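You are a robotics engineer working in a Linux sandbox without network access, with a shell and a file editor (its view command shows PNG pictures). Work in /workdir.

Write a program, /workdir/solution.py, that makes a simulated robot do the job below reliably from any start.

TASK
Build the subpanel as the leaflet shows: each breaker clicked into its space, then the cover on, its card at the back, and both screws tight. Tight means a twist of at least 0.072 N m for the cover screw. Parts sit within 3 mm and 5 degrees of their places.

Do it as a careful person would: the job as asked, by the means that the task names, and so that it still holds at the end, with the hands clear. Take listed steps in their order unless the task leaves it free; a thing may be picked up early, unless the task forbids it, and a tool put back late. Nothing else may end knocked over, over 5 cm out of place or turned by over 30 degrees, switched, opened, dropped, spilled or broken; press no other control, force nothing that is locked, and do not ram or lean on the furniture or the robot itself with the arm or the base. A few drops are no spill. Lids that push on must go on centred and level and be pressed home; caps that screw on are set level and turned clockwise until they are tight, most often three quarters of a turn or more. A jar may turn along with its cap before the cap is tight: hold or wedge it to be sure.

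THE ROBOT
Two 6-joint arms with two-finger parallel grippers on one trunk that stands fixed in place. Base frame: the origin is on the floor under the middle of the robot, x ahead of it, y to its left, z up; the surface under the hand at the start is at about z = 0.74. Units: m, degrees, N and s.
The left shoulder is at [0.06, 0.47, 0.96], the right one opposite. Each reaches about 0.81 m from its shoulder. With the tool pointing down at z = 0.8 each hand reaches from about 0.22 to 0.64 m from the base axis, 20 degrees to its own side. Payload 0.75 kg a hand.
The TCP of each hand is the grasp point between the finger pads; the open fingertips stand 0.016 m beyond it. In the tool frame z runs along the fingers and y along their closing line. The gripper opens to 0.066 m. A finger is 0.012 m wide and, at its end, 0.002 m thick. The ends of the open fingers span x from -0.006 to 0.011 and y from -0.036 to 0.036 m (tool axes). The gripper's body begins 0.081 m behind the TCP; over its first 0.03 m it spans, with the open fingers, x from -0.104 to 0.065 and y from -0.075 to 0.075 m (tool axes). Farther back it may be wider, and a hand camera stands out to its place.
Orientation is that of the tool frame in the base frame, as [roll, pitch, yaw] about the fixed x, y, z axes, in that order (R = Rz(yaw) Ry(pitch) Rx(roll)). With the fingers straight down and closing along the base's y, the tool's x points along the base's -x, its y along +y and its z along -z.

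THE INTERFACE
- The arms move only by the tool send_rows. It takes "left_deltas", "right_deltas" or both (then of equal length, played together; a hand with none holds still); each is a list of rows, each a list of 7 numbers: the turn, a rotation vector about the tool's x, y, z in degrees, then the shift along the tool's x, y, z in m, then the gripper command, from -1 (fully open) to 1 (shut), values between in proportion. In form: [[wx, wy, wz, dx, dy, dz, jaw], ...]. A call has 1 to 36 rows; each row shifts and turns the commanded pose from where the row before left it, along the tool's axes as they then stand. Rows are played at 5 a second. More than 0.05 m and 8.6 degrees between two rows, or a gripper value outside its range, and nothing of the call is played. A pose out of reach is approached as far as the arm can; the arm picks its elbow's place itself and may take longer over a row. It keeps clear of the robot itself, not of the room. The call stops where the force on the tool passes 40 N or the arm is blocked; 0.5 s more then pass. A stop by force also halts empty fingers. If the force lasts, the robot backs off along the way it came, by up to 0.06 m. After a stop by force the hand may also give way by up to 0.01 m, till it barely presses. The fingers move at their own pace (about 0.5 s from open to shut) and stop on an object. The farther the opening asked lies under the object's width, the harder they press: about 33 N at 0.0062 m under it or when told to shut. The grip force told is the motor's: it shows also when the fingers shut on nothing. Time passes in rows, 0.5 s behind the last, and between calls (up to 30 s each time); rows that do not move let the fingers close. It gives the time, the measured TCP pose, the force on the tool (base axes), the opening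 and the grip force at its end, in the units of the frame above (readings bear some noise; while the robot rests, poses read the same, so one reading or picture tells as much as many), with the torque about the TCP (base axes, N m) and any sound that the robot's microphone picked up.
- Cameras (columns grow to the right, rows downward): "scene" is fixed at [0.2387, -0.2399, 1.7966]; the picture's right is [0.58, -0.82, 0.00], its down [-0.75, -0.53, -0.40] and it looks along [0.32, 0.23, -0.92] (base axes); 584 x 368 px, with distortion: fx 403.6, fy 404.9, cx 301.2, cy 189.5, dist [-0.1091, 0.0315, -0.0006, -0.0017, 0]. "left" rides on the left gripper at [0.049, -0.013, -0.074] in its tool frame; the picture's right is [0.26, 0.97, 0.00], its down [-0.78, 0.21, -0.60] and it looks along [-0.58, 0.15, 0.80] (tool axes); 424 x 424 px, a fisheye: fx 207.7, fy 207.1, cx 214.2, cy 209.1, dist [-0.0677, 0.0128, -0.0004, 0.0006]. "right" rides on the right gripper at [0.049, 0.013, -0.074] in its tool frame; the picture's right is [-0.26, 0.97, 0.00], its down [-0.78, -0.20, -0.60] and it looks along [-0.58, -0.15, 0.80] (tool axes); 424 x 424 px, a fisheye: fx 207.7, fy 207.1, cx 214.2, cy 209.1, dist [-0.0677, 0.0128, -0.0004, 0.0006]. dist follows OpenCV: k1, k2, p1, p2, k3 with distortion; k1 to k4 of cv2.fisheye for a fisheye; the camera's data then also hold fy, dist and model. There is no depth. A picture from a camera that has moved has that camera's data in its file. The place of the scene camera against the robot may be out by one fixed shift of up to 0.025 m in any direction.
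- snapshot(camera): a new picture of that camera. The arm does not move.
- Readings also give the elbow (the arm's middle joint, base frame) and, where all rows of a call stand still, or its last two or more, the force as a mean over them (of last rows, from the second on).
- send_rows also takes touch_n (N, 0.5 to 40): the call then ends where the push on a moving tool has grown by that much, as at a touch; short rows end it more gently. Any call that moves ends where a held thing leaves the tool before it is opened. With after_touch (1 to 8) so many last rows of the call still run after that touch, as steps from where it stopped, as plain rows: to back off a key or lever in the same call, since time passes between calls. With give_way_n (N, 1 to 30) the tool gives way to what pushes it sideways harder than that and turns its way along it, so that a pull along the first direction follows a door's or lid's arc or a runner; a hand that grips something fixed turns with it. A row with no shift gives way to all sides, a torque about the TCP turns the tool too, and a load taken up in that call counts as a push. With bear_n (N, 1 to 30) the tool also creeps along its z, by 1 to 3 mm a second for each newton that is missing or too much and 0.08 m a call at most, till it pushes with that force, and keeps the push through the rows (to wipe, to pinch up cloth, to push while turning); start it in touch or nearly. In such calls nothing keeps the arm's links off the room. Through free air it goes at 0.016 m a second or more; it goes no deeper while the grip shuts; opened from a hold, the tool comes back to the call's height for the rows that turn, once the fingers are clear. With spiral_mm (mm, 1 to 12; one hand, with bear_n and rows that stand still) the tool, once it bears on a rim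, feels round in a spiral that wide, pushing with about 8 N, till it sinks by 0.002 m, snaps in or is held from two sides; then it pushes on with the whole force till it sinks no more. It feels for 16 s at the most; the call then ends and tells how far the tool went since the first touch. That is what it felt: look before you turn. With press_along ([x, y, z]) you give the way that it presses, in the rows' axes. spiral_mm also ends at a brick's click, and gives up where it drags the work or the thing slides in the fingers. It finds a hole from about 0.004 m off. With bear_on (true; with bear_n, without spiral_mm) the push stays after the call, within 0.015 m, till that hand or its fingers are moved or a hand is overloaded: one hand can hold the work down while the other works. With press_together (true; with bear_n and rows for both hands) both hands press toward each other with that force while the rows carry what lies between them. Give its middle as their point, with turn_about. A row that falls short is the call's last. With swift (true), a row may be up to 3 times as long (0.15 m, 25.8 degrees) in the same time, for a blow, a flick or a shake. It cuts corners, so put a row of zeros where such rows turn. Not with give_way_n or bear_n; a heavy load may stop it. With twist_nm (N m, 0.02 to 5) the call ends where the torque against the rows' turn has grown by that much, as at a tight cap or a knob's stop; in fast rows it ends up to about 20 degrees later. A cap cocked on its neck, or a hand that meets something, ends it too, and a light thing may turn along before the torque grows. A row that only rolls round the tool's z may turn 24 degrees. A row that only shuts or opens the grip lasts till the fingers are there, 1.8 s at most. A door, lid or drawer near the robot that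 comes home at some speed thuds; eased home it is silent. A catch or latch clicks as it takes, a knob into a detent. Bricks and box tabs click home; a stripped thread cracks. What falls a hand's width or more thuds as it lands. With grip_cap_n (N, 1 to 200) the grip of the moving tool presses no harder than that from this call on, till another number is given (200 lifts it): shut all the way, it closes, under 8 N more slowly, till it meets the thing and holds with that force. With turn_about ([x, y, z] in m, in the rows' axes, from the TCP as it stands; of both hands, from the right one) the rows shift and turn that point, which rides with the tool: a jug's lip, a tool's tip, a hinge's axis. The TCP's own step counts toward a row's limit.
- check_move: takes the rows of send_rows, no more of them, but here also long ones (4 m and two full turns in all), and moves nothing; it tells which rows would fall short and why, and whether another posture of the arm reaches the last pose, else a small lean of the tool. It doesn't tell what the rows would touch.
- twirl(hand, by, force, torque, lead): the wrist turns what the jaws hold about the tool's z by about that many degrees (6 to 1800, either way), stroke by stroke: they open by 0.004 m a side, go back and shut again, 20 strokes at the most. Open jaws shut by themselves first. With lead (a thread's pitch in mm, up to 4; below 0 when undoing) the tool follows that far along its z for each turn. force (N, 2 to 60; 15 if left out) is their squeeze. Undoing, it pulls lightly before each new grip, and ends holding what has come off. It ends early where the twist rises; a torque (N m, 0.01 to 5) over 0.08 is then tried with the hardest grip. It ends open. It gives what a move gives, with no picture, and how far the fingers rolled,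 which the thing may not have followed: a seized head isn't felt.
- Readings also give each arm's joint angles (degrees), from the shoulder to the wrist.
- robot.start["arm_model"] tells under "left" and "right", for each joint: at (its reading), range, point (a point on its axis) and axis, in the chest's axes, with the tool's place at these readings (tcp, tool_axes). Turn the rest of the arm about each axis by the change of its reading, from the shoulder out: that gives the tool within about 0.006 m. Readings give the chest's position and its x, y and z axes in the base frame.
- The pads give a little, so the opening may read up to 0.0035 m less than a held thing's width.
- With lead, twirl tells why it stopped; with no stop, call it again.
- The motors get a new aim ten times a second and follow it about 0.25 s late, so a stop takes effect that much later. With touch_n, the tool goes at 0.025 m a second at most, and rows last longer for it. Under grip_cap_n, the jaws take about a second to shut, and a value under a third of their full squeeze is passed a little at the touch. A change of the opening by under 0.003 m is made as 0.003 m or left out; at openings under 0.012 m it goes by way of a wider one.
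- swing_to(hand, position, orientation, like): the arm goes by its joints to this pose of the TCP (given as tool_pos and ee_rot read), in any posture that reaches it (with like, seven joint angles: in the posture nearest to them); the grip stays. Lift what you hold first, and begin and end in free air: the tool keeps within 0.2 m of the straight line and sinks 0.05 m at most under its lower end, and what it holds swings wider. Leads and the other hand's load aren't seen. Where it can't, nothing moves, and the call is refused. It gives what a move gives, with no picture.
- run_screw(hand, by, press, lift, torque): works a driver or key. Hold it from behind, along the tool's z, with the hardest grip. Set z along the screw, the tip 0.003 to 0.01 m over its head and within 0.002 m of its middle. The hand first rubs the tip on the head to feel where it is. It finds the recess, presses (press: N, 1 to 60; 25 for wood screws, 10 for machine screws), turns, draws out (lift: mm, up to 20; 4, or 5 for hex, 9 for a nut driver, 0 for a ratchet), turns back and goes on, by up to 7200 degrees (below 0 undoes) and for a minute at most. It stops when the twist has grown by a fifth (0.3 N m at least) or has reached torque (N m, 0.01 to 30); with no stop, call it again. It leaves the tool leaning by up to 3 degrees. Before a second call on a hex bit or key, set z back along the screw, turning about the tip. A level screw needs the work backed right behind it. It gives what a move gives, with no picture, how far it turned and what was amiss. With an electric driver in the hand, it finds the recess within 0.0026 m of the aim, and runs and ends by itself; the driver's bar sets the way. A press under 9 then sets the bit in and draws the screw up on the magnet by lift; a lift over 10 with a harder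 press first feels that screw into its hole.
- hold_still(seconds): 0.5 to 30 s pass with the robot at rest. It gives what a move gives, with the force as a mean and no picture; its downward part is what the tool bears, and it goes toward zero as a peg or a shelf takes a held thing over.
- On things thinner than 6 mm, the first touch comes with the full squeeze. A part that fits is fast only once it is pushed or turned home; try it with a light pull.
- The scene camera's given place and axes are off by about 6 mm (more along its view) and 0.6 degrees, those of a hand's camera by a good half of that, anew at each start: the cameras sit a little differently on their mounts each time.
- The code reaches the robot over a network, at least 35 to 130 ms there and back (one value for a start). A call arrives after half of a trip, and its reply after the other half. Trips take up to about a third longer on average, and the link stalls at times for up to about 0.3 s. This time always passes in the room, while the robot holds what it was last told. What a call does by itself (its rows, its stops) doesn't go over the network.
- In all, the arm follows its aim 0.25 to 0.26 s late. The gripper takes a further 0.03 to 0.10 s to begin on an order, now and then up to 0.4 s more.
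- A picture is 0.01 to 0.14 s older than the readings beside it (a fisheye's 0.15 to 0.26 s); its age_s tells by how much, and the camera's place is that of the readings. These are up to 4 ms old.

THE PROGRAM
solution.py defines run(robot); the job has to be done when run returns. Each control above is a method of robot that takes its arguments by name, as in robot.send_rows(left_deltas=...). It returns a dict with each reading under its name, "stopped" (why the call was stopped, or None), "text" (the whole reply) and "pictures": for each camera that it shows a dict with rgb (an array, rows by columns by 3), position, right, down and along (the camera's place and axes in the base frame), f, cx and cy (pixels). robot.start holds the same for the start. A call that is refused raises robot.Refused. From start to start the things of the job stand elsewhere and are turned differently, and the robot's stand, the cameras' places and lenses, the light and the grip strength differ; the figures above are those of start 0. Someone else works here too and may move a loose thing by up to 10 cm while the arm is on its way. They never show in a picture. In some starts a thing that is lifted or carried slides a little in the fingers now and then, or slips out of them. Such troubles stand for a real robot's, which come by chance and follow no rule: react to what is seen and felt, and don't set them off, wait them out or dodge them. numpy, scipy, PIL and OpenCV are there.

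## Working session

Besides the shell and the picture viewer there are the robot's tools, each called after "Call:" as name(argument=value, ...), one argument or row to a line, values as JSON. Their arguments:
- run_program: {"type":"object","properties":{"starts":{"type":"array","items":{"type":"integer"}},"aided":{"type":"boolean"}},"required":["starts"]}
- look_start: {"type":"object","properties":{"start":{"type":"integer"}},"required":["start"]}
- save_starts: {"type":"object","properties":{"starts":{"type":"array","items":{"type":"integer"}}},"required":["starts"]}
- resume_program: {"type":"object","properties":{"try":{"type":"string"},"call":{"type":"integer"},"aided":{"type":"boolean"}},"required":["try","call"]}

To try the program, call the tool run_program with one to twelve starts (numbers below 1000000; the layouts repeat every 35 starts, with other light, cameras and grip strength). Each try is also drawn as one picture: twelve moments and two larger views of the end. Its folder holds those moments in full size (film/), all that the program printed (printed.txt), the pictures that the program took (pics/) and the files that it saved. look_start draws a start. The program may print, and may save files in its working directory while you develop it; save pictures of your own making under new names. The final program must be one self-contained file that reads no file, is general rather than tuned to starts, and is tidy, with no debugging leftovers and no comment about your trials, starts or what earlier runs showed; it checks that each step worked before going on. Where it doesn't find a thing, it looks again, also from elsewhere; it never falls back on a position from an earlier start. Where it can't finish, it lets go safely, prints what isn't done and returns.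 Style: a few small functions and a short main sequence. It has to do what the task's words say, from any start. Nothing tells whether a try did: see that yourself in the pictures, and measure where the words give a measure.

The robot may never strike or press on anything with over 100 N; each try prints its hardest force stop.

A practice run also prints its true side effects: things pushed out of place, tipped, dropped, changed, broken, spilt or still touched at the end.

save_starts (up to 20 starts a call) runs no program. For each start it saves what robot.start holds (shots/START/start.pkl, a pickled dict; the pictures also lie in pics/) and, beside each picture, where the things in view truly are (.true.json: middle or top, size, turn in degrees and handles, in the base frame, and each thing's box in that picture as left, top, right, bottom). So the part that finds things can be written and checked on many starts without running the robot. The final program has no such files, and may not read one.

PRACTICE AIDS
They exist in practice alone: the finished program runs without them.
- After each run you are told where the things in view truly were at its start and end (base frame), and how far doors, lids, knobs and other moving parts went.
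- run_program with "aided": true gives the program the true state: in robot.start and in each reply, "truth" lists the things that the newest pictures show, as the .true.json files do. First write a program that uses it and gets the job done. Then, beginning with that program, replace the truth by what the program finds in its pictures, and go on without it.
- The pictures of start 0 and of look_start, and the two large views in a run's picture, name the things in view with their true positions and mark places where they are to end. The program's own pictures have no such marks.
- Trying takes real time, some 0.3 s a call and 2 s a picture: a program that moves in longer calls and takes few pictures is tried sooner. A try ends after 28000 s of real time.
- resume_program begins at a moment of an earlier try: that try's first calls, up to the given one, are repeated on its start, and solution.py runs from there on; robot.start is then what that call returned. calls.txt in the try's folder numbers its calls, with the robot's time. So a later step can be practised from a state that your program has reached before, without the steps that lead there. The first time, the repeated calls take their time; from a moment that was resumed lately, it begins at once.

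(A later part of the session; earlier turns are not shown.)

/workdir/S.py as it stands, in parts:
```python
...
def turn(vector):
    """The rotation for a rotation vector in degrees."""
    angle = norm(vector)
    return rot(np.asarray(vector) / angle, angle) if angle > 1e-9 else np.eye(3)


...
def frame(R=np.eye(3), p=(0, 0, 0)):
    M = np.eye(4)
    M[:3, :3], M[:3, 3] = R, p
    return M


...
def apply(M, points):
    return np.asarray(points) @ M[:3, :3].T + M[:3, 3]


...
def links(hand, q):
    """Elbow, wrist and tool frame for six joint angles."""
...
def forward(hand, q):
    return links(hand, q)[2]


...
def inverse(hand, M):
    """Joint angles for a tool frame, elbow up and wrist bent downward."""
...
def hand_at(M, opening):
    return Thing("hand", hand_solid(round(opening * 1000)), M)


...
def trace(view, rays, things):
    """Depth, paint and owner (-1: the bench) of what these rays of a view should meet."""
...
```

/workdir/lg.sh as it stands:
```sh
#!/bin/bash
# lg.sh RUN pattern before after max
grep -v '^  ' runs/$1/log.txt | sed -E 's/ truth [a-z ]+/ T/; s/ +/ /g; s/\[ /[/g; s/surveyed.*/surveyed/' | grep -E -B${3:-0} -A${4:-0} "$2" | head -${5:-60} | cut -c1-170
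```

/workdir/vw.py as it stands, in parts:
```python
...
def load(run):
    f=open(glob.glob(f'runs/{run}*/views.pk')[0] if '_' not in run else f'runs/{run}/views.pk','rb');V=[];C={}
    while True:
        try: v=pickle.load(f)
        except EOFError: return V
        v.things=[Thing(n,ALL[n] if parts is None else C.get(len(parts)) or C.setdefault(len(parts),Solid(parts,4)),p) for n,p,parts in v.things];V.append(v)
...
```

View /workdir/start0/pics/000_scene.png

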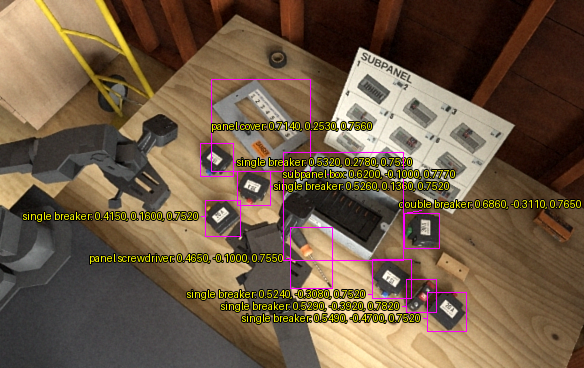

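Call:
run_program(
  starts=[24,25,26,27,28,29,30,31,32,33,34,3],
  aided=true,
)

```text
start 24: the program ran to its end; ended at 354 s after 180 calls; force stops 0; side effects: none; picture: runs/033_start24/film.png
truly, at the start (base frame, m): panel cover middle [0.61, 0.206, 0.756], turned -98.0 degrees; double breaker middle [0.626, -0.339, 0.782], turned -89.0 degrees; single breaker middle [0.432, 0.029, 0.752], turned -17.0 degrees; single breaker middle [0.444, -0.338, 0.782], turned -68.0 degrees; single breaker middle [0.29, 0.05, 0.752], turned -38.0 degrees; single breaker middle [0.471, -0.44, 0.752], turned 64.0 degrees; single breaker middle [0.378, 0.175, 0.752], turned 155.0 degrees; single breaker middle [0.43, -0.567, 0.752], turned 117.0 degrees; panel screwdriver middle [0.406, -0.179, 0.755], turned -80.0 degrees; subpanel box middle [0.57, -0.15, 0.777], turned -90.0 degrees
truly, at the end (base frame, m): panel cover middle [0.61, 0.206, 0.756], turned -98.0 degrees; double breaker middle [0.626, -0.339, 0.782], turned -89.0 degrees; single breaker middle [0.439, 0.279, 0.782], turned -105.0 degrees; single breaker middle [0.444, -0.338, 0.782], turned -68.0 degrees; single breaker middle [0.277, 0.238, 0.752], turned -114.0 degrees; single breaker middle [0.471, -0.44, 0.752], turned 64.0 degrees; single breaker middle [0.378, 0.175, 0.752], turned 155.0 degrees; single breaker middle [0.43, -0.567, 0.752], turned 117.0 degrees; panel screwdriver middle [0.27, -0.573, 0.755], turned 131.0 degrees; subpanel box middle [0.316, -0.098, 0.777], turned -93.0 degrees
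setback: the right arm was stopped on its way
setback: the right arm was stopped on its way
setback: the right arm was stopped on its way
EXC Setback('the right arm was stopped on its way')
calls 180 t 354 cpu 32

start 25: the program ran to its end; ended at 348 s after 177 calls; force stops 0; side effects: none; picture: runs/033_start25/film.png
truly, at the start (base frame, m): panel cover middle [0.713, 0.26, 0.756], turned -97.0 degrees; double breaker middle [0.651, -0.309, 0.765], turned 116.0 degrees; single breaker middle [0.376, 0.118, 0.752], turned -98.0 degrees; single breaker middle [0.388, -0.24, 0.752], turned -120.0 degrees; single breaker middle [0.554, 0.131, 0.752], turned -92.0 degrees; single breaker middle [0.52, -0.335, 0.752], turned 168.0 degrees; single breaker middle [0.349, 0.257, 0.752], turned 10.0 degrees; single breaker middle [0.462, -0.525, 0.752], turned 94.0 degrees; cover screw middle [0.596, -0.424, 0.743], turned -128.0 degrees; cover screw middle [0.508, -0.45, 0.743], turned 149.0 degrees; panel screwdriver middle [0.472, -0.038, 0.755], turned -89.0 degrees
truly, at the end (base frame, m): panel cover middle [0.713, 0.26, 0.756], turned -97.0 degrees; double breaker middle [0.651, -0.309, 0.765], turned 116.0 degrees; single breaker middle [0.433, 0.163, 0.782], turned 60.0 degrees; single breaker middle [0.394, -0.337, 0.782], turned 60.0 degrees; single breaker middle [0.554, 0.131, 0.752], turned -92.0 degrees; single breaker middle [0.52, -0.335, 0.752], turned 168.0 degrees; single breaker middle [0.349, 0.257, 0.752], turned 10.0 degrees; single breaker middle [0.462, -0.525, 0.752], turned 94.0 degrees; panel screwdriver middle [0.276, -0.584, 0.755], turned -89.0 degrees; subpanel box middle [0.308, -0.087, 0.777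], turned -93.0 degrees
setback: the right arm was stopped on its way
setback: the right arm was stopped on its way
setback: the right arm was stopped on its way
EXC Setback('the right arm was stopped on its way')
calls 177 t 348 cpu 30

start 26: the program ran to its end; ended at 324 s after 168 calls; force stops 0; side effects: none; picture: runs/033_start26/film.png
truly, at the start (base frame, m): panel cover middle [0.647, 0.283, 0.756], turned -89.0 degrees; double breaker middle [0.67, -0.282, 0.765], turned 5.0 degrees; single breaker middle [0.312, 0.039, 0.752], turned 74.0 degrees; single breaker middle [0.371, -0.243, 0.752], turned -49.0 degrees; single breaker middle [0.505, 0.157, 0.752], turned 90.0 degrees; single breaker middle [0.497, -0.274, 0.782], turned -70.0 degrees; single breaker middle [0.441, 0.367, 0.752], turned -124.0 degrees; single breaker middle [0.41, -0.402, 0.752], turned -142.0 degrees; panel screwdriver middle [0.435, -0.046, 0.755], turned -103.0 degrees; subpanel box middle [0.57, -0.05, 0.777], turned -90.0 degrees
truly, at the end (base frame, m): panel cover middle [0.647, 0.283, 0.756], turned -89.0 degrees; double breaker middle [0.67, -0.282, 0.765], turned 5.0 degrees; single breaker middle [0.281, -0.336, 0.782], turned 92.0 degrees; single breaker middle [0.379, -0.296, 0.782], turned 76.0 degrees; single breaker middle [0.505, 0.157, 0.752], turned 90.0 degrees; single breaker middle [0.497, -0.274, 0.782], turned -70.0 degrees; single breaker middle [0.441, 0.367, 0.752], turned -124.0 degrees; single breaker middle [0.41, -0.402, 0.752], turned -142.0 degrees; subpanel box middle [0.317, -0.084, 0.777], turned -92.0 degrees; panel screwdriver middle [0.287, -0.573, 0.755], turned 61.0 degrees
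setback: the right arm was stopped on its way
setback: the right arm was stopped on its way
setback: the right arm was stopped on its way
EXC Setback('the right arm was stopped on its way')
calls 168 t 324 cpu 32

start 27: the program ran to its end; ended at 332 s after 177 calls; force stops 0; side effects: none; picture: runs/033_start27/film.png
truly, at the start (base frame, m): panel cover middle [0.691, 0.284, 0.756], turned 100.0 degrees; double breaker middle [0.67, -0.351, 0.765], turned -60.0 degrees; single breaker middle [0.491, 0.092, 0.752], turned -145.0 degrees; single breaker middle [0.383, -0.318, 0.782], turned -115.0 degrees; single breaker middle [0.303, 0.087, 0.752], turned -51.0 degrees; single breaker middle [0.448, -0.451, 0.752], turned 121.0 degrees; single breaker middle [0.287, 0.175, 0.752], turned -121.0 degrees; single breaker middle [0.446, -0.574, 0.752], turned 24.0 degrees; panel screwdriver middle [0.385, -0.148, 0.755], turned -62.0 degrees; subpanel box middle [0.57, -0.15, 0.777], turned -90.0 degrees
truly, at the end (base frame, m): panel cover middle [0.691, 0.284, 0.756], turned 100.0 degrees; double breaker middle [0.67, -0.351, 0.765], turned -60.0 degrees; single breaker middle [0.502, 0.134, 0.752], turned 6.0 degrees; single breaker middle [0.383, -0.318, 0.782], turned -115.0 degrees; single breaker middle [0.403, 0.254, 0.752], turned -126.0 degrees; single breaker middle [0.448, -0.451, 0.752], turned 121.0 degrees; single breaker middle [0.286, 0.177, 0.752], turned -123.0 degrees; single breaker middle [0.446, -0.574, 0.752], turned 24.0 degrees; subpanel box middle [0.315, -0.101, 0.777], turned -94.0 degrees; panel screwdriver middle [0.263, -0.573, 0.755], turned 135.0 degrees
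setback: the right arm was stopped on its way
setback: the right arm was stopped on its way
setback: the right arm was stopped on its way
EXC Setback('the right arm was stopped on its way')
calls 177 t 332 cpu 31

start 28: the program ran to its end; ended at 669 s after 325 calls; force stops 0; side effects: none; picture: runs/033_start28/film.png
truly, at the start (base frame, m): panel cover middle [0.678, 0.252, 0.756], turned -82.0 degrees; double breaker middle [0.695, -0.251, 0.765], turned -14.0 degrees; single breaker middle [0.424, 0.078, 0.752], turned 33.0 degrees; single breaker middle [0.341, -0.186, 0.752], turned 127.0 degrees; single breaker middle [0.517, 0.17, 0.782], turned 169.0 degrees; single breaker middle [0.499, -0.329, 0.752], turned 151.0 degrees; single breaker middle [0.471, 0.299, 0.752], turned -51.0 degrees; single breaker middle [0.419, -0.515, 0.752], turned -175.0 degrees; panel screwdriver middle [0.452, -0.133, 0.755], turned -94.0 degrees; cover screw holder middle [0.6, -0.43, 0.749], turned -90.0 degrees; subpanel box middle [0.57, -0.1, 0.777], turned -90.0 degrees
truly, at the end (base frame, m): panel cover middle [0.678, 0.252, 0.756], turned -82.0 degrees; double breaker middle [0.695, -0.251, 0.765], turned -14.0 degrees; single breaker middle [0.361, -0.417, 0.782], turned -75.0 degrees; single breaker middle [0.341, -0.339, 0.782], turned 90.0 degrees; single breaker middle [0.517, 0.17, 0.782], turned 169.0 degrees; single breaker middle [0.499, -0.329, 0.752], turned 151.0 degrees; single breaker middle [0.471, 0.299, 0.752], turned -51.0 degrees; single breaker middle [0.419, -0.515, 0.752], turned -175.0 degrees; cover screw middle [0.638, -0.327, 0.743], turned 150.0 degrees; cover screw middle [0.679, -0.394,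 0.743], turned 85.0 degrees; cover screw holder middle [0.6, -0.43, 0.749], turned -90.0 degrees; subpanel box middle [0.57, -0.1, 0.777], turned -90.0 degrees; leaflet middle [0.861, -0.136, 0.873], turned -89.0 degrees; cable staple box middle [0.87, -0.62, 0.755], turned -98.0 degrees; panel screwdriver middle [0.28, -0.569, 0.755], turned 60.0 degrees
setback: the grip on the screw failed
setback: the grip on the screw failed
setback: the grip on the screw failed
EXC Setback('the grip on the screw failed')
calls 325 t 669 cpu 53

start 29: the program ran to its end; ended at 1181 s after 601 calls; force stops 0; side effects: none; picture: runs/033_start29/film.png
truly, at the start (base frame, m): panel cover middle [0.609, 0.383, 0.756], turned -101.0 degrees; double breaker middle [0.649, -0.234, 0.765], turned 179.0 degrees; single breaker middle [0.413, 0.145, 0.782], turned -95.0 degrees; single breaker middle [0.536, -0.212, 0.752], turned -100.0 degrees; single breaker middle [0.322, 0.167, 0.752], turned 15.0 degrees; single breaker middle [0.475, -0.295, 0.752], turned 45.0 degrees; single breaker middle [0.394, 0.336, 0.752], turned -7.0 degrees; single breaker middle [0.306, -0.199, 0.752], turned -134.0 degrees; panel screwdriver middle [0.407, -0.017, 0.755], turned -84.0 degrees; subpanel box middle [0.57, 0.0, 0.777], turned -90.0 degrees
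truly, at the end (base frame, m): panel cover middle [0.609, 0.383, 0.756], turned -101.0 degrees; double breaker middle [0.305, -0.002, 0.804], turned -90.0 degrees; single breaker middle [0.402, -0.434, 0.782], turned 30.0 degrees; single breaker middle [0.516, -0.418, 0.752], turned 96.0 degrees; single breaker middle [0.319, 0.168, 0.752], turned 31.0 degrees; single breaker middle [0.475, -0.295, 0.752], turned 45.0 degrees; single breaker middle [0.394, 0.336, 0.752], turned -7.0 degrees; single breaker middle [0.316, -0.34, 0.782], turned 90.0 degrees; panel screwdriver middle [0.269, -0.563, 0.755], turned -84.0 degrees; leaflet middle [0.83, -0.05, 0.873], turned -95.0 degrees; electrical tape roll middle [0.89, 0.45, 0.75], turned -90.0 degrees; subpanel box middle [0.311, -0.076, 0.777], turned -86.0 degrees
setback: the red is not where it was
setback: the green has slipped out
setback: the left arm was stopped on its way
setback: no green breaker can be taken
EXC Setback('no green breaker can be taken')
calls 601 t 1180 cpu 85

start 30: the program ran to its end; ended at 645 s after 335 calls; force stops 0; side effects: none; picture: runs/033_start30/film.png
truly, at the start (base frame, m): panel cover middle [0.662, 0.391, 0.756], turned -78.0 degrees; double breaker middle [0.636, -0.172, 0.765], turned -100.0 degrees; single breaker middle [0.487, 0.248, 0.782], turned -63.0 degrees; single breaker middle [0.503, -0.149, 0.752], turned 96.0 degrees; single breaker middle [0.346, 0.228, 0.752], turned 153.0 degrees; single breaker middle [0.293, -0.124, 0.752], turned -95.0 degrees; single breaker middle [0.401, 0.364, 0.752], turned -26.0 degrees; single breaker middle [0.396, -0.296, 0.752], turned 2.0 degrees; cover screw middle [0.548, -0.256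, 0.743], turned -88.0 degrees; cover screw middle [0.418, -0.205, 0.743], turned -155.0 degrees; panel screwdriver middle [0.418, -0.003, 0.755], turned -92.0 degrees; subpanel box middle [0.57, 0.05, 0.777], turned -90.0 degrees; cover screw holder middle [0.6, -0.28, 0.749], turned -90.0 degrees
truly, at the end (base frame, m): panel cover middle [0.662, 0.391, 0.756], turned -78.0 degrees; double breaker middle [0.636, -0.172, 0.765], turned -100.0 degrees; single breaker middle [0.487, 0.248, 0.782], turned -63.0 degrees; single breaker middle [0.539, -0.395, 0.782], turned 105.0 degrees; single breaker middle [0.346, 0.228, 0.752], turned 153.0 degrees; single breaker middle [0.28, -0.339, 0.782], turned -46.0 degrees; single breaker middle [0.401, 0.364, 0.752], turned -26.0 degrees; single breaker middle [0.396, -0.296, 0.752], turned 2.0 degrees; panel screwdriver middle [0.309, -0.504, 0.755], turned -46.0 degrees; subpanel box middle [0.313, -0.065, 0.777], turned -84.0 degrees
setback: the grip on the screw failed
setback: the screw is not where it was
setback: the right arm was stopped on its way
EXC Setback('the right arm was stopped on its way')
calls 335 t 645 cpu 54

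start 31: the program ran to its end; ended at 842 s after 426 calls; force stops 0; side effects: none; picture: runs/033_start31/film.png
truly, at the start (base frame, m): panel cover middle [0.672, 0.395, 0.756], turned -106.0 degrees; double breaker middle [0.58, -0.17, 0.765], turned 57.0 degrees; single breaker middle [0.276, 0.093, 0.752], turned 71.0 degrees; single breaker middle [0.32, -0.066, 0.752], turned 179.0 degrees; single breaker middle [0.427, 0.314, 0.752], turned -159.0 degrees; single breaker middle [0.297, -0.22, 0.752], turned 111.0 degrees; single breaker middle [0.421, 0.425, 0.752], turned -92.0 degrees; single breaker middle [0.423, -0.234, 0.752], turned 19.0 degrees; cover screw holder middle [0.6, -0.28, 0.749], turned -90.0 degrees
truly, at the end (base frame, m): panel cover middle [0.672, 0.395, 0.756], turned -106.0 degrees; double breaker middle [0.475, -0.341, 0.782], turned -76.0 degrees; single breaker middle [0.274, 0.217, 0.752], turned 101.0 degrees; single breaker middle [0.273, -0.322, 0.782], turned 60.0 degrees; single breaker middle [0.427, 0.314, 0.752], turned -159.0 degrees; single breaker middle [0.396, -0.481, 0.782], turned -90.0 degrees; single breaker middle [0.421, 0.425, 0.752], turned -92.0 degrees; single breaker middle [0.355, -0.361, 0.782], turned -60.0 degrees; cover screw middle [0.666, -0.246, 0.743], turned -45.0 degrees; panel screwdriver middle [0.268, -0.492, 0.755], turned 83.0 degrees; subpanel box middle [0.305, -0.065, 0.777], turned -85.0 degrees
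setback: the right arm was stopped on its way
setback: the left arm was stopped on its way
setback: the right arm was stopped on its way
EXC Setback('the right arm was stopped on its way')
calls 426 t 842 cpu 57

start 32: the program ran to its end; ended at 2037 s after 1042 calls; force stops 7, the hardest at 49 N; side effects: none; picture: runs/033_start32/film.png
truly, at the start (base frame, m): panel cover middle [0.626, 0.239, 0.756], turned -82.0 degrees; double breaker middle [0.589, -0.297, 0.765], turned -130.0 degrees; single breaker middle [0.301, -0.061, 0.752], turned -128.0 degrees; single breaker middle [0.411, -0.281, 0.752], turned 142.0 degrees; single breaker middle [0.418, 0.178, 0.752], turned 178.0 degrees; single breaker middle [0.329, -0.397, 0.752], turned -5.0 degrees; single breaker middle [0.288, 0.17, 0.752], turned -101.0 degrees; single breaker middle [0.467, -0.44, 0.752], turned -180.0 degrees; cover screw middle [0.483, -0.368, 0.743], turned -151.0 degrees; panel screwdriver middle [0.439, -0.102, 0.755], turned -90.0 degrees; subpanel box middle [0.57, -0.1, 0.777], turned -90.0 degrees
truly, at the end (base frame, m): panel cover middle [0.626, 0.239, 0.756], turned -82.0 degrees; double breaker middle [0.316, -0.011, 0.794], turned -92.0 degrees; single breaker middle [0.608, -0.45, 0.801], turned -120.0 degrees; single breaker middle [0.42, -0.294, 0.782], turned 106.0 degrees; single breaker middle [0.418, 0.178, 0.752], turned 178.0 degrees; single breaker middle [0.329, -0.397, 0.752], turned -5.0 degrees; single breaker middle [0.288, 0.17, 0.752], turned -101.0 degrees; single breaker middle [0.467, -0.44, 0.752], turned -180.0 degrees; cover screw middle [0.483, -0.368, 0.743], turned -151.0 degrees; cover screw middle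 [0.608, -0.539, 0.743], turned -136.0 degrees; cover screw holder middle [0.597, -0.43, 0.749], turned -90.0 degrees; panel screwdriver middle [0.281, -0.578, 0.755], turned 136.0 degrees; leaflet middle [0.815, -0.202, 0.873], turned -76.0 degrees; cable staple box middle [0.87, -0.62, 0.755], turned -98.0 degrees; subpanel box middle [0.314, -0.087, 0.777], turned -92.0 degrees
setback: the grip on the blue failed
setback: the red is not where it was
setback: the grip on the red failed
setback: the grip on the red failed
setback: the grip on the red failed
EXC Setback('the grip on the red failed')
calls 1042 t 2037 cpu 176

start 33: the program ran to its end; ended at 375 s after 185 calls; force stops 0; side effects: none; picture: runs/033_start33/film.png
truly, at the start (base frame, m): panel cover middle [0.668, 0.314, 0.756], turned -177.0 degrees; double breaker middle [0.633, -0.272, 0.765], turned -139.0 degrees; single breaker middle [0.542, 0.155, 0.782], turned -70.0 degrees; single breaker middle [0.524, -0.244, 0.752], turned -165.0 degrees; single breaker middle [0.299, 0.103, 0.752], turned -89.0 degrees; single breaker middle [0.414, -0.185, 0.782], turned -82.0 degrees; single breaker middle [0.31, 0.179, 0.752], turned 89.0 degrees; single breaker middle [0.399, -0.399, 0.752], turned -16.0 degrees; cover screw middle [0.538, -0.319, 0.743], turned -115.0 degrees; panel screwdriver middle [0.417, 0.057, 0.755], turned -109.0 degrees; subpanel box middle [0.57, -0.05, 0.777], turned -90.0 degrees
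truly, at the end (base frame, m): panel cover middle [0.668, 0.314, 0.756], turned -177.0 degrees; double breaker middle [0.633, -0.272, 0.765], turned -139.0 degrees; single breaker middle [0.542, 0.155, 0.782], turned -70.0 degrees; single breaker middle [0.286, -0.337, 0.752], turned -106.0 degrees; single breaker middle [0.303, 0.298, 0.752], turned -178.0 degrees; single breaker middle [0.464, -0.297, 0.782], turned -164.0 degrees; single breaker middle [0.31, 0.18, 0.752], turned 89.0 degrees; single breaker middle [0.399, -0.399, 0.752], turned -16.0 degrees; panel screwdriver middle [0.307, 0.485, 0.755], turned 145.0 degrees; subpanel box middle [0.325, -0.085, 0.777], turned -93.0 degrees
setback: the right arm was stopped on its way
setback: the right arm was stopped on its way
setback: the right arm was stopped on its way
EXC Setback('the right arm was stopped on its way')
calls 185 t 375 cpu 30

start 34: the program ran to its end; ended at 328 s after 163 calls; force stops 0; side effects: none; picture: runs/033_start34/film.png
truly, at the start (base frame, m): panel cover middle [0.689, 0.287, 0.756], turned -92.0 degrees; double breaker middle [0.678, -0.258, 0.765], turned 108.0 degrees; single breaker middle [0.538, 0.216, 0.752], turned -176.0 degrees; single breaker middle [0.337, -0.141, 0.752], turned 153.0 degrees; single breaker middle [0.359, 0.139, 0.752], turned -48.0 degrees; single breaker middle [0.399, -0.294, 0.782], turned -70.0 degrees; single breaker middle [0.382, 0.286, 0.752], turned 105.0 degrees; single breaker middle [0.476, -0.434, 0.752], turned -173.0 degrees; panel screwdriver middle [0.438, -0.082, 0.755], turned -99.0 degrees; subpanel box middle [0.57, -0.05, 0.777], turned -90.0 degrees
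truly, at the end (base frame, m): panel cover middle [0.689, 0.287, 0.756], turned -92.0 degrees; double breaker middle [0.678, -0.258, 0.765], turned 108.0 degrees; single breaker middle [0.538, 0.216, 0.752], turned -176.0 degrees; single breaker middle [0.281, -0.339, 0.782], turned 75.0 degrees; single breaker middle [0.357, 0.16, 0.752], turned 57.0 degrees; single breaker middle [0.399, -0.294, 0.782], turned -70.0 degrees; single breaker middle [0.382, 0.286, 0.752], turned 105.0 degrees; single breaker middle [0.476, -0.434, 0.752], turned -173.0 degrees; subpanel box middle [0.319, -0.086, 0.777], turned -92.0 degrees; panel screwdriver middle [0.28, -0.572, 0.755], turned 69.0 degrees
setback: the right arm was stopped on its way
setback: the right arm was stopped on its way
setback: the right arm was stopped on its way
EXC Setback('the right arm was stopped on its way')
calls 163 t 328 cpu 31

start 3: the program ran to its end; ended at 670 s after 322 calls; force stops 0; side effects: none; picture: runs/033_start3/film.png
truly, at the start (base frame, m): panel cover middle [0.741, 0.255, 0.756], turned -93.0 degrees; double breaker middle [0.613, -0.279, 0.765], turned -103.0 degrees; single breaker middle [0.351, 0.072, 0.752], turned 170.0 degrees; single breaker middle [0.318, -0.172, 0.752], turned 159.0 degrees; single breaker middle [0.577, 0.188, 0.752], turned 107.0 degrees; single breaker middle [0.449, -0.383, 0.752], turned -173.0 degrees; single breaker middle [0.4, 0.312, 0.752], turned 80.0 degrees; single breaker middle [0.437, -0.539, 0.752], turned -62.0 degrees; panel screwdriver middle [0.417, -0.093, 0.755], turned -91.0 degrees; subpanel box middle [0.57, -0.1, 0.777], turned -90.0 degrees
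truly, at the end (base frame, m): panel cover middle [0.741, 0.255, 0.756], turned -93.0 degrees; double breaker middle [0.613, -0.279, 0.765], turned -103.0 degrees; single breaker middle [0.363, 0.178, 0.782], turned -120.0 degrees; single breaker middle [0.318, -0.34, 0.782], turned 60.0 degrees; single breaker middle [0.577, 0.188, 0.752], turned 107.0 degrees; single breaker middle [0.449, -0.383, 0.752], turned -173.0 degrees; single breaker middle [0.4, 0.312, 0.752], turned 80.0 degrees; single breaker middle [0.437, -0.539, 0.752], turned -62.0 degrees; cover screw middle [0.664, -0.437, 0.76], turned -102.0 degrees; cover screw middle [0.583, -0.416, 0.743], turned -31.0 degrees; cover screw holder middle [0.66, -0.457, 0.749], turned -102.0 degrees; subpanel box middle [0.57, -0.1, 0.777], turned -90.0 degrees; leaflet middle [0.805, -0.138, 0.873], turned -84.0 degrees; cable staple box middle [0.87, -0.62, 0.755], turned -98.0 degrees; panel screwdriver middle [0.267, -0.574, 0.755], turned 133.0 degrees
setback: the grip on the screw failed
setback: the grip on the screw failed
setback: the grip on the screw failed
EXC Setback('the grip on the screw failed')
calls 322 t 670 cpu 56
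```

```bash
cd /workdir; for s in 24 25 26 29 30 31 33 34; do echo == $s; grep -E -B1 '!!' runs/033_start$s/log.txt | cut -c1-260 | head -5; done
```

```text
== 24
[170 342s] CHECKPOINT station
[172 346s]    !! send_rows  right hand out of reach, approached as far as the arm can: row 11 (row 11: the arm would meet the robot's body; short by 0.013 m and 0.0 degrees)
[172 346s] SETBACK the right arm was stopped on its way
[174 348s]    !! send_rows  right hand out of reach, approached as far as the arm can: row 1 (row 1: the arm would meet the robot's body; short by 0.012 m and 1.0 degrees)
[176 349s]    !! send_rows  right hand out of reach, approached as far as the arm can: row 1 (row 1: the arm would meet the robot's body; short by 0.009 m and 0.0 degrees)
== 25
[167 336s] CHECKPOINT station
[169 341s]    !! send_rows  right hand out of reach, approached as far as the arm can: row 12 (row 12: the arm would meet the robot's body; short by 0.004 m and 0.0 degrees)
[169 341s] SETBACK the right arm was stopped on its way
[171 342s]    !! send_rows  right hand out of reach, approached as far as the arm can: row 1 (row 1: the arm would meet the robot's body; short by 0.012 m and 1.0 degrees)
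[173 344s]    !! send_rows  right hand out of reach, approached as far as the arm can: row 2 (row 2: the arm would meet the robot's body; short by 0.009 m and 1.0 degrees)
== 26
[158 312s] CHECKPOINT station
[160 315s]    !! send_rows  right hand out of reach, approached as far as the arm can: row 4 (row 4: the arm would meet the robot's body; short by 0.005 m and 0.0 degrees)
[160 315s] SETBACK the right arm was stopped on its way
[162 319s]    !! send_rows  right hand out of reach, approached as far as the arm can: row 13 (row 13: the arm would meet the robot's body; short by 0.007 m and 0.0 degrees)
[164 321s]    !! send_rows  right hand out of reach, approached as far as the arm can: row 1 (row 1: the arm would meet the robot's body; short by 0.022 m and 1.0 degrees)
== 29
[258 527s] CHECKPOINT station
[260 533s]    !! send_rows  left hand out of reach, approached as far as the arm can: row 17 (row 17: the arm would meet the robot's body; short by 0.01 m and 0.0 degrees)
--
[305 630s] confirm box 0.583 [-0.2  0.5 -0.6 -0.   0.  -0. ] v35 truth subpanel box [-3.4  0.6 -1.3] tilt 0
[308 635s]    !! send_rows stopped in row 3 (right hand): the held thing left the tool; the commanded pose is now the measured one
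== 30
[332 636s] confirm box 0.549 [-0.1 -0.3  0.1  0.  -0.1  0.1] v23 truth subpanel box [-2.5  2.3  0.6] tilt 0
[334 641s]    !! send_rows  left hand out of reach, approached as far as the arm can: row 17 (row 17: the arm would meet the robot's body; short by 0.017 m and 0.0 degrees)
[335 645s]    !! send_rows  right hand out of reach, approached as far as the arm can: row 19 (row 19: the arm would meet the robot's body; short by 0.029 m and 1.0 degrees)
== 31
[217 434s] confirm box 0.5531 [-0.6  0.3  0.1 -0.  -0.1 -0.1] v30 truth subpanel box [-5.2 -1.5 -2.8] tilt 0
[219 439s]    !! send_rows  left hand out of reach, approached as far as the arm can: row 17 (row 17: the arm would meet the robot's body; short by 0.017 m and 0.0 degrees)
[220 444s]    !! send_rows  right hand out of reach, approached as far as the arm can: row 19 (row 19: the arm would meet the robot's body; short by 0.033 m and 1.0 degrees)
[220 444s] SETBACK the right arm was stopped on its way
[263 522s]    !! send_rows  left hand out of reach, approached as far as the arm can: row 1 (row 1: the arm would meet the robot's body; short by 0.019 m and 1.0 degrees)
== 33
[175 364s] CHECKPOINT station
[177 368s]    !! send_rows  right hand out of reach, approached as far as the arm can: row 10 (row 10: the arm would meet the robot's body; short by 0.004 m and 0.0 degrees)
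[177 368s] SETBACK the right arm was stopped on its way
[179 370s]    !! send_rows  right hand out of reach, approached as far as the arm can: row 1 (row 1: the arm would meet the robot's body; short by 0.012 m and 1.0 degrees)
[181 372s]    !! send_rows  right hand out of reach, approached as far as the arm can: row 1 (row 1: the arm would meet the robot's body; short by 0.013 m and 0.0 degrees)
== 34
[153 317s] CHECKPOINT station
[155 321s]    !! send_rows  right hand out of reach, approached as far as the arm can: row 10 (row 10: the arm would meet the robot's body; short by 0.004 m and 0.0 degrees)
[155 321s] SETBACK the right arm was stopped on its way
[157 323s]    !! send_rows  right hand out of reach, approached as far as the arm can: row 1 (row 1: the arm would meet the robot's body; short by 0.011 m and 1.0 degrees)
[159 324s]    !! send_rows  right hand out of reach, approached as far as the arm can: row 1 (row 1: the arm would meet the robot's body; short by 0.014 m and 0.0 degrees)
```

```bash
cd /workdir; export OMP_NUM_THREADS=1; cat > tr.py <<'E'
from S import *
import pickle,re,glob
np.set_printoptions(precision=3,suppress=True,linewidth=200)
def trace_of(run):
    f=open(f'/workdir/runs/{run}/trace.pk','rb');T=[]
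    while True:
        try:T.append(pickle.load(f))
        except EOFError:return T
def rows_frames(e):
    n,k,a,r,cmd=e
    hand='left' if 'left_deltas' in a else 'right'
    if not cmd: return hand,None
    M=forward(hand,dict(cmd)[hand]);F=[]
    for row in a[hand+'_deltas']:
        M=M@frame(turn(row[:3]),row[3:6]);F.append(M)
    return hand,F
E
python3 - <<'E'
from tr import *
for run in sorted(glob.glob('runs/033*')):
    run=run[5:];c=0
    for e in trace_of(run):
        m=re.search(r"row (\d+): the arm would meet[^;]*; short by ([\d.]+)",e[3]['text'])
        if m and e[1]=='send_rows':
            hand,F=rows_frames(e);M=F[int(m[1])-1];q=inverse(hand,M);el,wr,_=links(hand,q)
            H=hand_at(M,.066);c_=apply(M,H.solid.corners)
            print(run[4:],e[0],hand[0],m[2],'tcp',M[:3,3],'z',M[:3,2],'x',M[:3,0],'wr',wr,'minx',c_[c_[:,0].argmin()],'q',q.round(0))
            c+=1
            if c>1:break
E
```

```text
start24 172 r 0.013 tcp [ 0.144 -0.3    0.869] z [-0.013  0.396 -0.918] x [-0.041  0.917  0.396] wr [ 0.146 -0.379  1.052] minx [ 0.063 -0.297  0.949] q [ 46. -31. 162.  29.  36. 112.]
start24 174 r 0.012 tcp [ 0.143 -0.297  0.868] z [-0.017  0.397 -0.917] x [-0.047  0.916  0.398] wr [ 0.147 -0.377  1.052] minx [ 0.063 -0.295  0.949] q [ 47. -30. 161.  29.  35. 112.]
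start25 169 r 0.004 tcp [ 0.135 -0.317  0.873] z [-0.046  0.389 -0.92 ] x [-0.052  0.919  0.391] wr [ 0.144 -0.395  1.057] minx [ 0.056 -0.315  0.956] q [ 42. -35. 163.  28.  42. 109.]
start25 171 r 0.012 tcp [ 0.134 -0.321  0.873] z [-0.049  0.381 -0.923] x [-0.071  0.92   0.384] wr [ 0.144 -0.397  1.057] minx [ 0.055 -0.321  0.955] q [ 41. -36. 163.  28.  44. 107.]
start26 160 r 0.005 tcp [ 0.205 -0.178  0.854] z [ 0.036  0.42  -0.907] x [-0.013  0.908  0.42 ] wr [ 0.198 -0.261  1.035] minx [ 0.12  -0.197  0.984] q [ 57.  -1. 140.  33.  22. 118.]
start26 162 r 0.007 tcp [ 0.151 -0.29   0.859] z [ 0.037  0.401 -0.915] x [-0.002  0.916  0.401] wr [ 0.144 -0.37   1.042] minx [ 0.066 -0.306  0.99 ] q [ 50. -26. 162.  29.  28. 116.]
start27 169 r 0.013 tcp [ 0.149 -0.29   0.863] z [-0.019  0.402 -0.915] x [0.061 0.914 0.401] wr [ 0.153 -0.37   1.046] minx [ 0.068 -0.352  0.916] q [ 47. -26. 160.  32.  33. 115.]
start27 171 r 0.011 tcp [ 0.15  -0.29   0.862] z [-0.028  0.396 -0.918] x [0.044 0.918 0.395] wr [ 0.155 -0.369  1.045] minx [ 0.07  -0.352  0.916] q [ 47. -25. 160.  32.  33. 114.]
start29 260 l 0.01 tcp [0.119 0.3   0.888] z [-0.011 -0.383 -0.924] x [ 0.025 -0.924  0.383] wr [0.121 0.376 1.072] minx [0.038 0.363 0.941] q [ -57.  -39.  161.  -19.   41. -136.]
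start29 364 l 0.021 tcp [0.118 0.301 0.887] z [-0.014 -0.375 -0.927] x [ 0.026 -0.927  0.374] wr [0.121 0.376 1.072] minx [0.038 0.364 0.941] q [ -57.  -39.  161.  -19.   41. -136.]
start30 334 l 0.017 tcp [0.116 0.306 0.883] z [ 0.006 -0.379 -0.925] x [-0.066 -0.924  0.377] wr [0.115 0.382 1.068] minx [0.033 0.325 1.016] q [ -58.  -41.  163.  -18.   40. -133.]
start30 335 r 0.029 tcp [ 0.098 -0.385  0.892] z [-0.044 -0.361 -0.931] x [-0.12  -0.924  0.364] wr [ 0.107 -0.313  1.078] minx [ 0.018 -0.384  0.973] q [ 73. -26. 152.  -4.  75.  -8.]
start31 219 l 0.017 tcp [0.116 0.302 0.888] z [-0.018 -0.382 -0.924] x [ 0.033 -0.924  0.381] wr [0.12  0.378 1.073] minx [0.036 0.364 0.942] q [ -57.  -40.  161.  -20.   42. -136.]
start31 220 r 0.033 tcp [ 0.103 -0.388  0.891] z [-0.024 -0.382 -0.924] x [-0.112 -0.917  0.382] wr [ 0.108 -0.312  1.076] minx [ 0.021 -0.386  0.971] q [ 73. -25. 152.  -5.  75.  -8.]
start33 177 r 0.004 tcp [ 0.159 -0.276  0.87 ] z [ 0.042  0.45  -0.892] x [-0.004  0.893  0.45 ] wr [ 0.151 -0.366  1.048] minx [ 0.073 -0.299  1.   ] q [ 49. -26. 160.  34.  28. 112.]
start33 179 r 0.012 tcp [ 0.155 -0.281  0.867] z [ 0.039  0.449 -0.892] x [-0.009  0.893  0.449] wr [ 0.147 -0.371  1.045] minx [ 0.07  -0.305  0.997] q [ 49. -27. 161.  35.  28. 110.]
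start34 155 r 0.004 tcp [ 0.152 -0.283  0.866] z [ 0.005  0.409 -0.913] x [-0.01   0.913  0.409] wr [ 0.151 -0.365  1.049] minx [ 0.071 -0.302  1.   ] q [ 49. -26. 160.  31.  31. 114.]
start34 157 r 0.011 tcp [ 0.148 -0.29   0.866] z [-0.007  0.405 -0.914] x [-0.021  0.914  0.405] wr [ 0.149 -0.371  1.049] minx [ 0.067 -0.286  0.947] q [ 48. -28. 161.  31.  33. 113.]
```

```bash
cd /workdir; cut -c1-200 runs/032_start0/log.txt | head -24; python3 - <<'E'
import pickle
s=pickle.load(open('/workdir/shots/0/start.pkl','rb'))
print(s.keys()); print(s['text'][:1500])
E
```

```text
[25 30s] 90 0.8 0.0 right hand would fall short: row 4, 5, 6, 7, 8, 9, 10, 11, 12, 13, 14, 15, 16, 17, 18, 19, 20, 21, 22, 23, 24, 25, 26, 27 (row 4: the arm would meet the robot's body; short by 0.00
[26 30s] 90 0.8 -0.08 right hand would fall short: row 4, 5, 6, 7, 8, 9, 10, 11, 12, 13, 14, 15, 16, 17, 18, 19, 20, 21, 22, 23, 24, 25, 26, 27 (row 4: the arm would meet the robot's body; short by 0.
[27 30s] 90 0.8 -0.16 right hand would fall short: row 4, 5, 6, 7, 8, 9, 10, 11, 12, 13, 14, 15, 16, 17, 18, 19, 20, 21, 22, 23, 24, 25, 26, 27 (row 4: the arm would meet the robot's body; short by 0.
[28 30s] 90 0.8 -0.24 right hand would fall short: row 4, 5, 6, 7, 8, 9, 10, 11, 12, 13, 14, 15, 16, 17, 18, 19, 20, 21, 22, 23, 24, 25, 26, 27 (row 4: the arm would meet the robot's body; short by 0.
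[29 30s] 90 0.8 -0.32 right hand would fall short: row 4, 5, 6, 7, 8, 9, 10, 11, 12, 13, 14, 15, 16, 17, 18, 19, 20, 21, 22, 23, 24, 25, 26, 27 (row 4: the arm would meet the robot's body; short by 0.
[30 30s] 90 0.95 0.0 right hand would fall short: row 19, 20, 21, 22, 23, 24, 25, 26, 27 (row 19: joint 6 at its end (1 is at the shoulder); short by 0.012 m and 1.0 degrees; another posture of the ar
[31 30s] 90 0.95 -0.08 right hand would fall short: row 19, 20, 21, 22, 23, 24, 25, 26, 27 (row 19: joint 6 at its end (1 is at the shoulder); short by 0.007 m and 0.0 degrees; another posture of the 
[32 30s] 90 0.95 -0.16 right hand would fall short: row 20, 21, 22, 23, 24, 25, 26, 27 (row 20: joint 6 at its end (1 is at the shoulder); short by 0.012 m and 0.0 degrees; another posture of the arm 
[33 30s] 90 0.95 -0.24 right hand would fall short: row 20, 21, 22, 23, 24, 25, 26, 27 (row 20: joint 6 at its end (1 is at the shoulder); short by 0.007 m and 0.0 degrees; another posture of the arm 
[34 30s] 90 0.95 -0.32 right hand would fall short: row 21, 22, 23, 24, 25, 26, 27 (row 21: joint 6 at its end (1 is at the shoulder); short by 0.011 m and 0.0 degrees; another posture of the arm reac
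[35 30s] 0 0.8 0.0 right hand would fall short: row 8, 9, 10, 11, 12, 13, 14, 15, 16, 17, 18, 19, 20, 21, 22, 23, 24, 25, 26, 27 (row 8: the arm would meet the robot's body; short by 0.008 m and 0.0 d
[36 30s] 0 0.8 -0.08 right hand would fall short: row 8, 9, 10, 11, 12, 13, 14, 15, 16, 17, 18, 19, 20, 21, 22, 23, 24, 25, 26, 27 (row 8: the arm would meet the robot's body; short by 0.008 m and 0.0
[37 30s] 0 0.8 -0.16 right hand would fall short: row 8, 9, 10, 11, 12, 13, 14, 15, 16, 17, 18, 19, 20, 21, 22, 23, 24, 25, 26, 27 (row 8: the arm would meet the robot's body; short by 0.008 m and 0.0
[38 30s] 0 0.8 -0.24 right hand would fall short: row 8, 9, 10, 11, 12, 13, 14, 15, 16, 17, 18, 19, 20, 21, 22, 23, 24, 25, 26, 27 (row 8: the arm would meet the robot's body; short by 0.008 m and 0.0
[39 30s] 0 0.8 -0.32 right hand would fall short: row 8, 9, 10, 11, 12, 13, 14, 15, 16, 17, 18, 19, 20, 21, 22, 23, 24, 25, 26, 27 (row 8: the arm would meet the robot's body; short by 0.008 m and 0.0
[40 30s] 0 0.95 0.0 every row is in reach
[41 30s] 0 0.95 -0.08 every row is in reach
[42 30s] 0 0.95 -0.16 every row is in reach
[43 30s] 0 0.95 -0.24 every row is in reach
[44 30s] 0 0.95 -0.32 every row is in reach
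dict_keys(['stopped', 'text', 't', 'left_tool_pos', 'left_ee_rot', 'left_contact_force', 'left_torque', 'left_width', 'left_grip_force', 'left_joint angles', 'left_elbow', 'right_tool_pos', 'right_ee_rot', 'right_contact_force', 'right_torque', 'right_width', 'right_grip_force', 'right_joint angles', 'right_elbow', 'chest position', 'chest axes', 'pictures', 'arm_model'])
t: 0.0
left_tool_pos: [0.3071, 0.1773, 1.0857]
left_ee_rot: [179.5, -0.3, 179.9]
left_contact_force: [0.6, 0.6, -1.0]
left_torque: [0.02, 0.0, 0.02]
left_width: 0.0659
left_grip_force: 0.1
left_joint angles: [49.8, 5.2, 0.0, 78.6, 0.0, 96.8, 49.7]
left_elbow: [0.116, 0.404, 1.253]
right_tool_pos: [0.3427, -0.0909, 1.0346]
right_ee_rot: [-179.3, -0.4, -180.0]
right_contact_force: [0.2, -0.3, -0.8]
right_torque: [-0.01, 0.02, -0.02]
right_width: 0.0659
right_grip_force: 0.1
right_joint angles: [53.3, 24.1, 0.0, 61.2, 0.0, 95.6, 53.2]
right_elbow: [0.1648, -0.3279, 1.2101]
chest position: [0.0, 0.0001, 0.96]
chest axes: [[1.0, -0.0002, 0.0], [0.0002, 1.0, 0.0], [0.0, 0.0, 1.0]]
```

View /workdir/runs/033_start24/film.png

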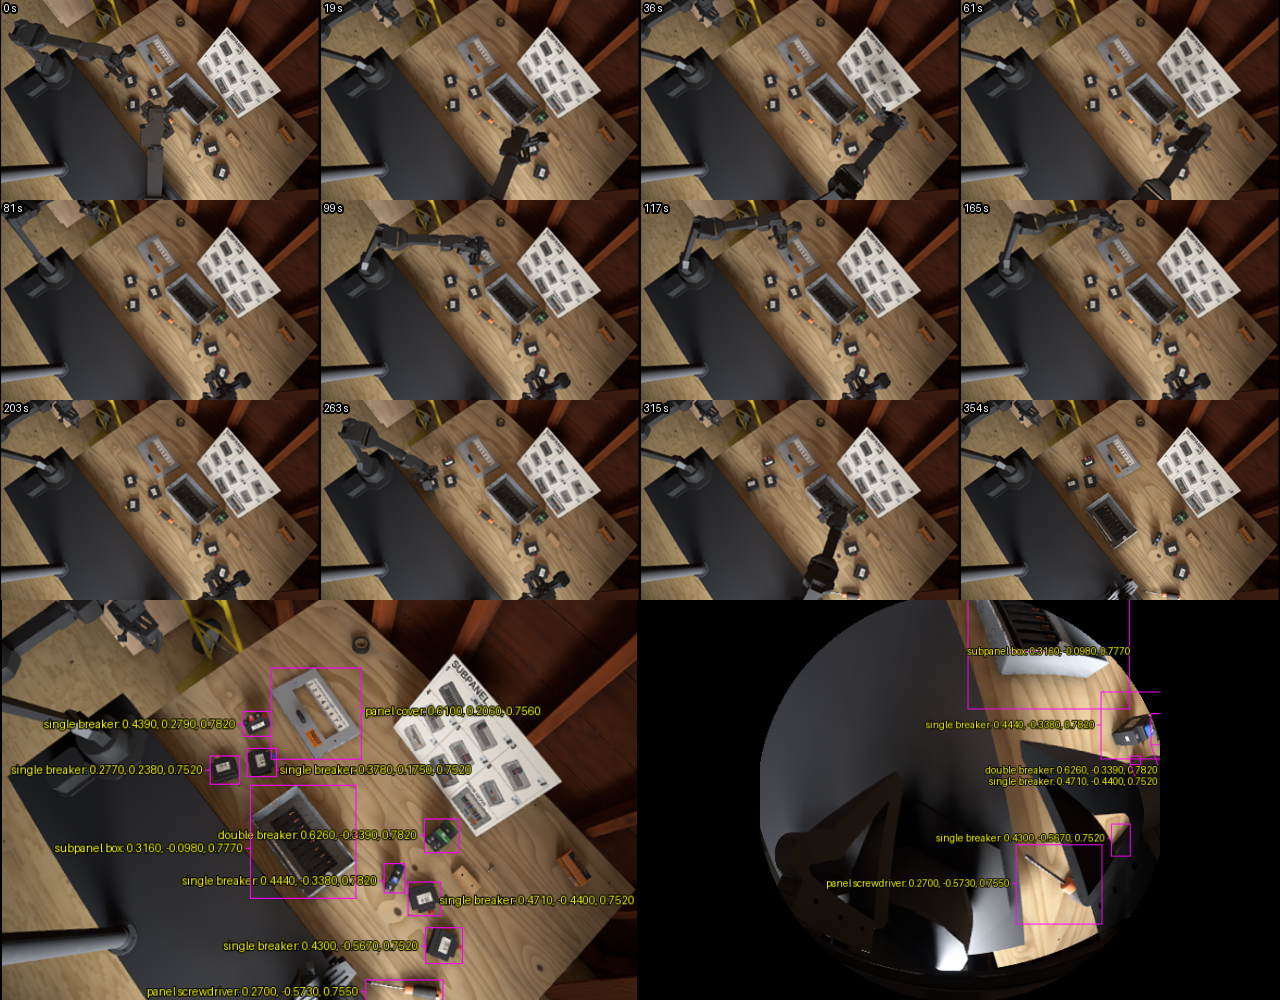

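```bash
cd /workdir; ./lg.sh 033_start32 '.' 0 0 400 | awk 'NR>20' | cut -c1-150 | head -130
```

```text
[453 907s] confirm driver 0.3811 [0.2 -0. 0.7 0. 0.1 0. ] v10 T[-2.9 3.9 -0.3] tilt 0
[458 915s] taken driver 0.0323 [0.9 0.6 2. 0.5 -0.3 0.3]
[460 923s] held driver 0.4116 [0.2 -0.5 2.6 -0.1 -0. -0. ] v11 T[-0.3 2.5 -1.3] tilt 1
[467 933s] confirm driver 0.3447 [2.1 -3.1 0.6 -0. -0.1 0.2] v12 T[-1.1 5.1 -0.1] tilt 0
[470 940s] confirm box 0.5754 [0.3 -0. -0.5 0.3 0. -0.4] v13 T[-3.6 7.7 -0. ] tilt 0
[476 950s] drag lead [-0.0095 0.0076 0. ] [13.5 -1.6 -5.9]
[477 950s] confirm box 0.5374 [-0.6 -1. 0. 0. -0.1 -0.1] v14 T[-3.6 6.4 -0. ] tilt 0
[478 953s] drag lead [-0.0088 0.0058 0. ] [11.3 0.3 -7.4]
[479 953s] confirm box 0.5139 [-0.4 -0.8 -0.4 -0. -0. -0.2] v15 T[-4.7 5.7 0.4] tilt 0
[480 956s] drag lead [-0.0087 0.0038 0. ] [11.5 0.4 -0.8]
[481 956s] confirm box 0.1555 [0.3 -1.8 -0.2 0. -0.1 -0.2] v16 T[-4.6 4.7 0.5] tilt 0
[482 958s] drag lead [-0.0073 0.0032 0. ] [11.6 3. -3.3]
[483 958s] confirm box 0.1454 [1.2 -0.3 -0. -0. -0.1 -0.1] v17 T[-4.6 5.4 0.6] tilt 0
[484 959s] drag lead [-0.006 0.003 0. ] [10.9 4.2 -2.8]
[485 959s] confirm box 0.1743 [-0.1 -0.4 0.2 0. -0.2 -0.1] v18 T[-5.2 4.6 0.4] tilt 0
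[486 960s] drag lead [-0.0045 0.0033 0. ] [3.1 -4.7 -8.4]
[487 960s] confirm box 0.1901 [0.1 0.2 -0.1 0. -0.1 -0.3] v19 T[-5.3 4.8 0.5] tilt 0
[488 962s] drag lead [-0.003 0.0033 0. ] [2. -5.9 -9. ]
[489 962s] confirm box 0.1619 [-0.3 0.1 -0.1 0. -0.1 -0.1] v20 T[-5.3 4.6 0.6] tilt 0
[490 963s] drag lead [-0.0014 0.0031 0. ] [-2.2 -7.8 -5.2]
[491 963s] confirm box 0.1515 [0.6 -0.1 0.1 -0. -0.1 -0.1] v21 T[-4.8 5.2 0.5] tilt 0
[495 968s] confirm box 0.2683 [-1.1 0.2 0.1 0.1 -0.1 -0.3] v22 T[-3.7 5. 0.4] tilt 0
[495 968s] CHECKPOINT station
[498 977s] confirm green 0.7009 [-0.1 0.5 0.3 0. 0. -0.1] v23 T[-1. 6.4 -0.8] tilt 90
[502 982s] taken green 0.0436 [1.1 -0.5 1.1 0. -0.2 0.2]
[504 990s] held green 0.8064 [1. -1.1 -0.1 0.1 -0.9 0.5] v24 T[-1.3 6.2 -2.5] tilt 1
[509 997s] confirm green 0.5688 [2. 0.2 2.9 -0.2 -0. -0.3] v25 T[-2. 5.7 -1.4] tilt 0
[512 1003s] confirm green 0.6352 [-1.5 -0.1 -1.1 0.1 0.3 0.1] v26 T[-0.7 5.9 -0.4] tilt 0
[515 1008s] taken green 0.0436 [0.4 -0.1 -0.1 0.1 0.1 -0.4]
[517 1013s] held green 0.7695 [0.4 -0.1 -0.7 -0.1 -0.7 -0.2] v27 T[-3.7 2.8 1.7] tilt 0
[517 1013s] confirm box 0.5585 [-0.8 1.1 -0.7 -0.1 -0. -0. ] v28 T[-2.9 3.8 1.1] tilt 0
[518 1015s] down 0.07 green [0.2 1.4 0. ] [-0.4 0.4 -0.6 -0.2 0.3 -0. ]
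[519 1018s] down 0.018 green [0.2 1.5 -0.4] [-0.6 -0.1 -0.5 -0.1 0.2 -0.1]
[520 1018s] held green 0.7099 [0.2 -0.1 0.7 -0. -0.1 -0.2] v29 T[-4.5 3.5 1.7] tilt 1
[520 1018s] confirm box 0.5487 [0.3 -0.7 -0.8 -0.3 0. 0.5] v30 T[-3.2 4.3 1.9] tilt 0
[525 1024s] down 0.014 green [-5.2 -8.9 -2.6] [-1.9 -0. -0.3 -0.4 0.2 -0.3]
[526 1025s] press 0 [4.4 8.8 -3.4] [0.9 0.1 14. 0.1 0.1 0.1]
[527 1026s] press 4 [2.6 3.7 3.8] [-0.2 -0.1 10.9 0.1 -0.1 0.3]
[528 1028s] press 2.0 [-4.8 -7.4 -1.4] [0.9 0.1 8.9 0.1 0.2 -0. ]
[529 1029s] press 6.0 [3. 3.3 0.9] [0.8 -0.4 3.4 -0.1 -0. 0.1]
[530 1030s] press 3.0 [-0.5 0.5 5.8] [1. -0.4 2.6 -0.1 -0. 0.1]
[531 1031s] press 7.0 [0.2 0. 12.5] [1.2 0.7 2.1 0.3 -0. -0.2]
[532 1033s] press 11.0 [1.8 -0.2 12.6] [1.1 0.6 2.1 0.3 -0. -0.1]
[533 1034s] !! send_rows heard: snap
[533 1034s] press 15.0 [0.4 -0.2 11.9] [0.9 0.6 1. 0.3 -0. -0.1]
[537 1038s] confirm green 0.5146 [-1. 0.5 2.3 0.2 0.6 0.1] v31 T[-3.7 3.7 0.6] tilt 0
[537 1038s] CHECKPOINT b1.5
[540 1045s] confirm red 0.6109 [0.4 0.1 -0.2 0. -0.1 0.1] v32 T[0.4 5.3 -1.2] tilt 90
[544 1051s] !! send_rows stopped in row 3 (right hand): the force on the tool passed its limit at 40 N (the readings are from after the stop); the com
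[545 1053s] !! send_rows stopped in row 4 (right hand): the force on the tool passed its limit at 41 N (the readings are from after the stop); the com
[548 1058s] SETBACK the grip on the red failed
[782 1494s] surveyed
[787 1533s] confirm red 0.6092 [0.3 0.1 -0.3 0. -0.1 0. ] v33 T[0.4 5.3 -1.3] tilt 90
[791 1539s] !! send_rows stopped in row 3 (right hand): the force on the tool passed its limit at 49 N (the readings are from after the stop); the com
[792 1541s] !! send_rows stopped in row 4 (right hand): the force on the tool passed its limit at 40 N (the readings are from after the stop); the com
[795 1546s] SETBACK the grip on the red failed
[1029 1983s] surveyed
[1034 2024s] confirm red 0.5982 [0.6 0.2 -0.5 0. -0.1 0. ] v34 T[-0. 5.3 -1.1] tilt 90
[1038 2031s] !! send_rows stopped in row 3 (right hand): the force on the tool passed its limit at 41 N (the readings are from after the stop); the co
[1039 2032s] !! send_rows stopped in row 4 (right hand): the force on the tool passed its limit at 42 N (the readings are from after the stop); the co
[1042 2037s] SETBACK the grip on the red failed
[1042 2037s] Traceback (most recent call last):
S.Setback: the grip on the red failed
```

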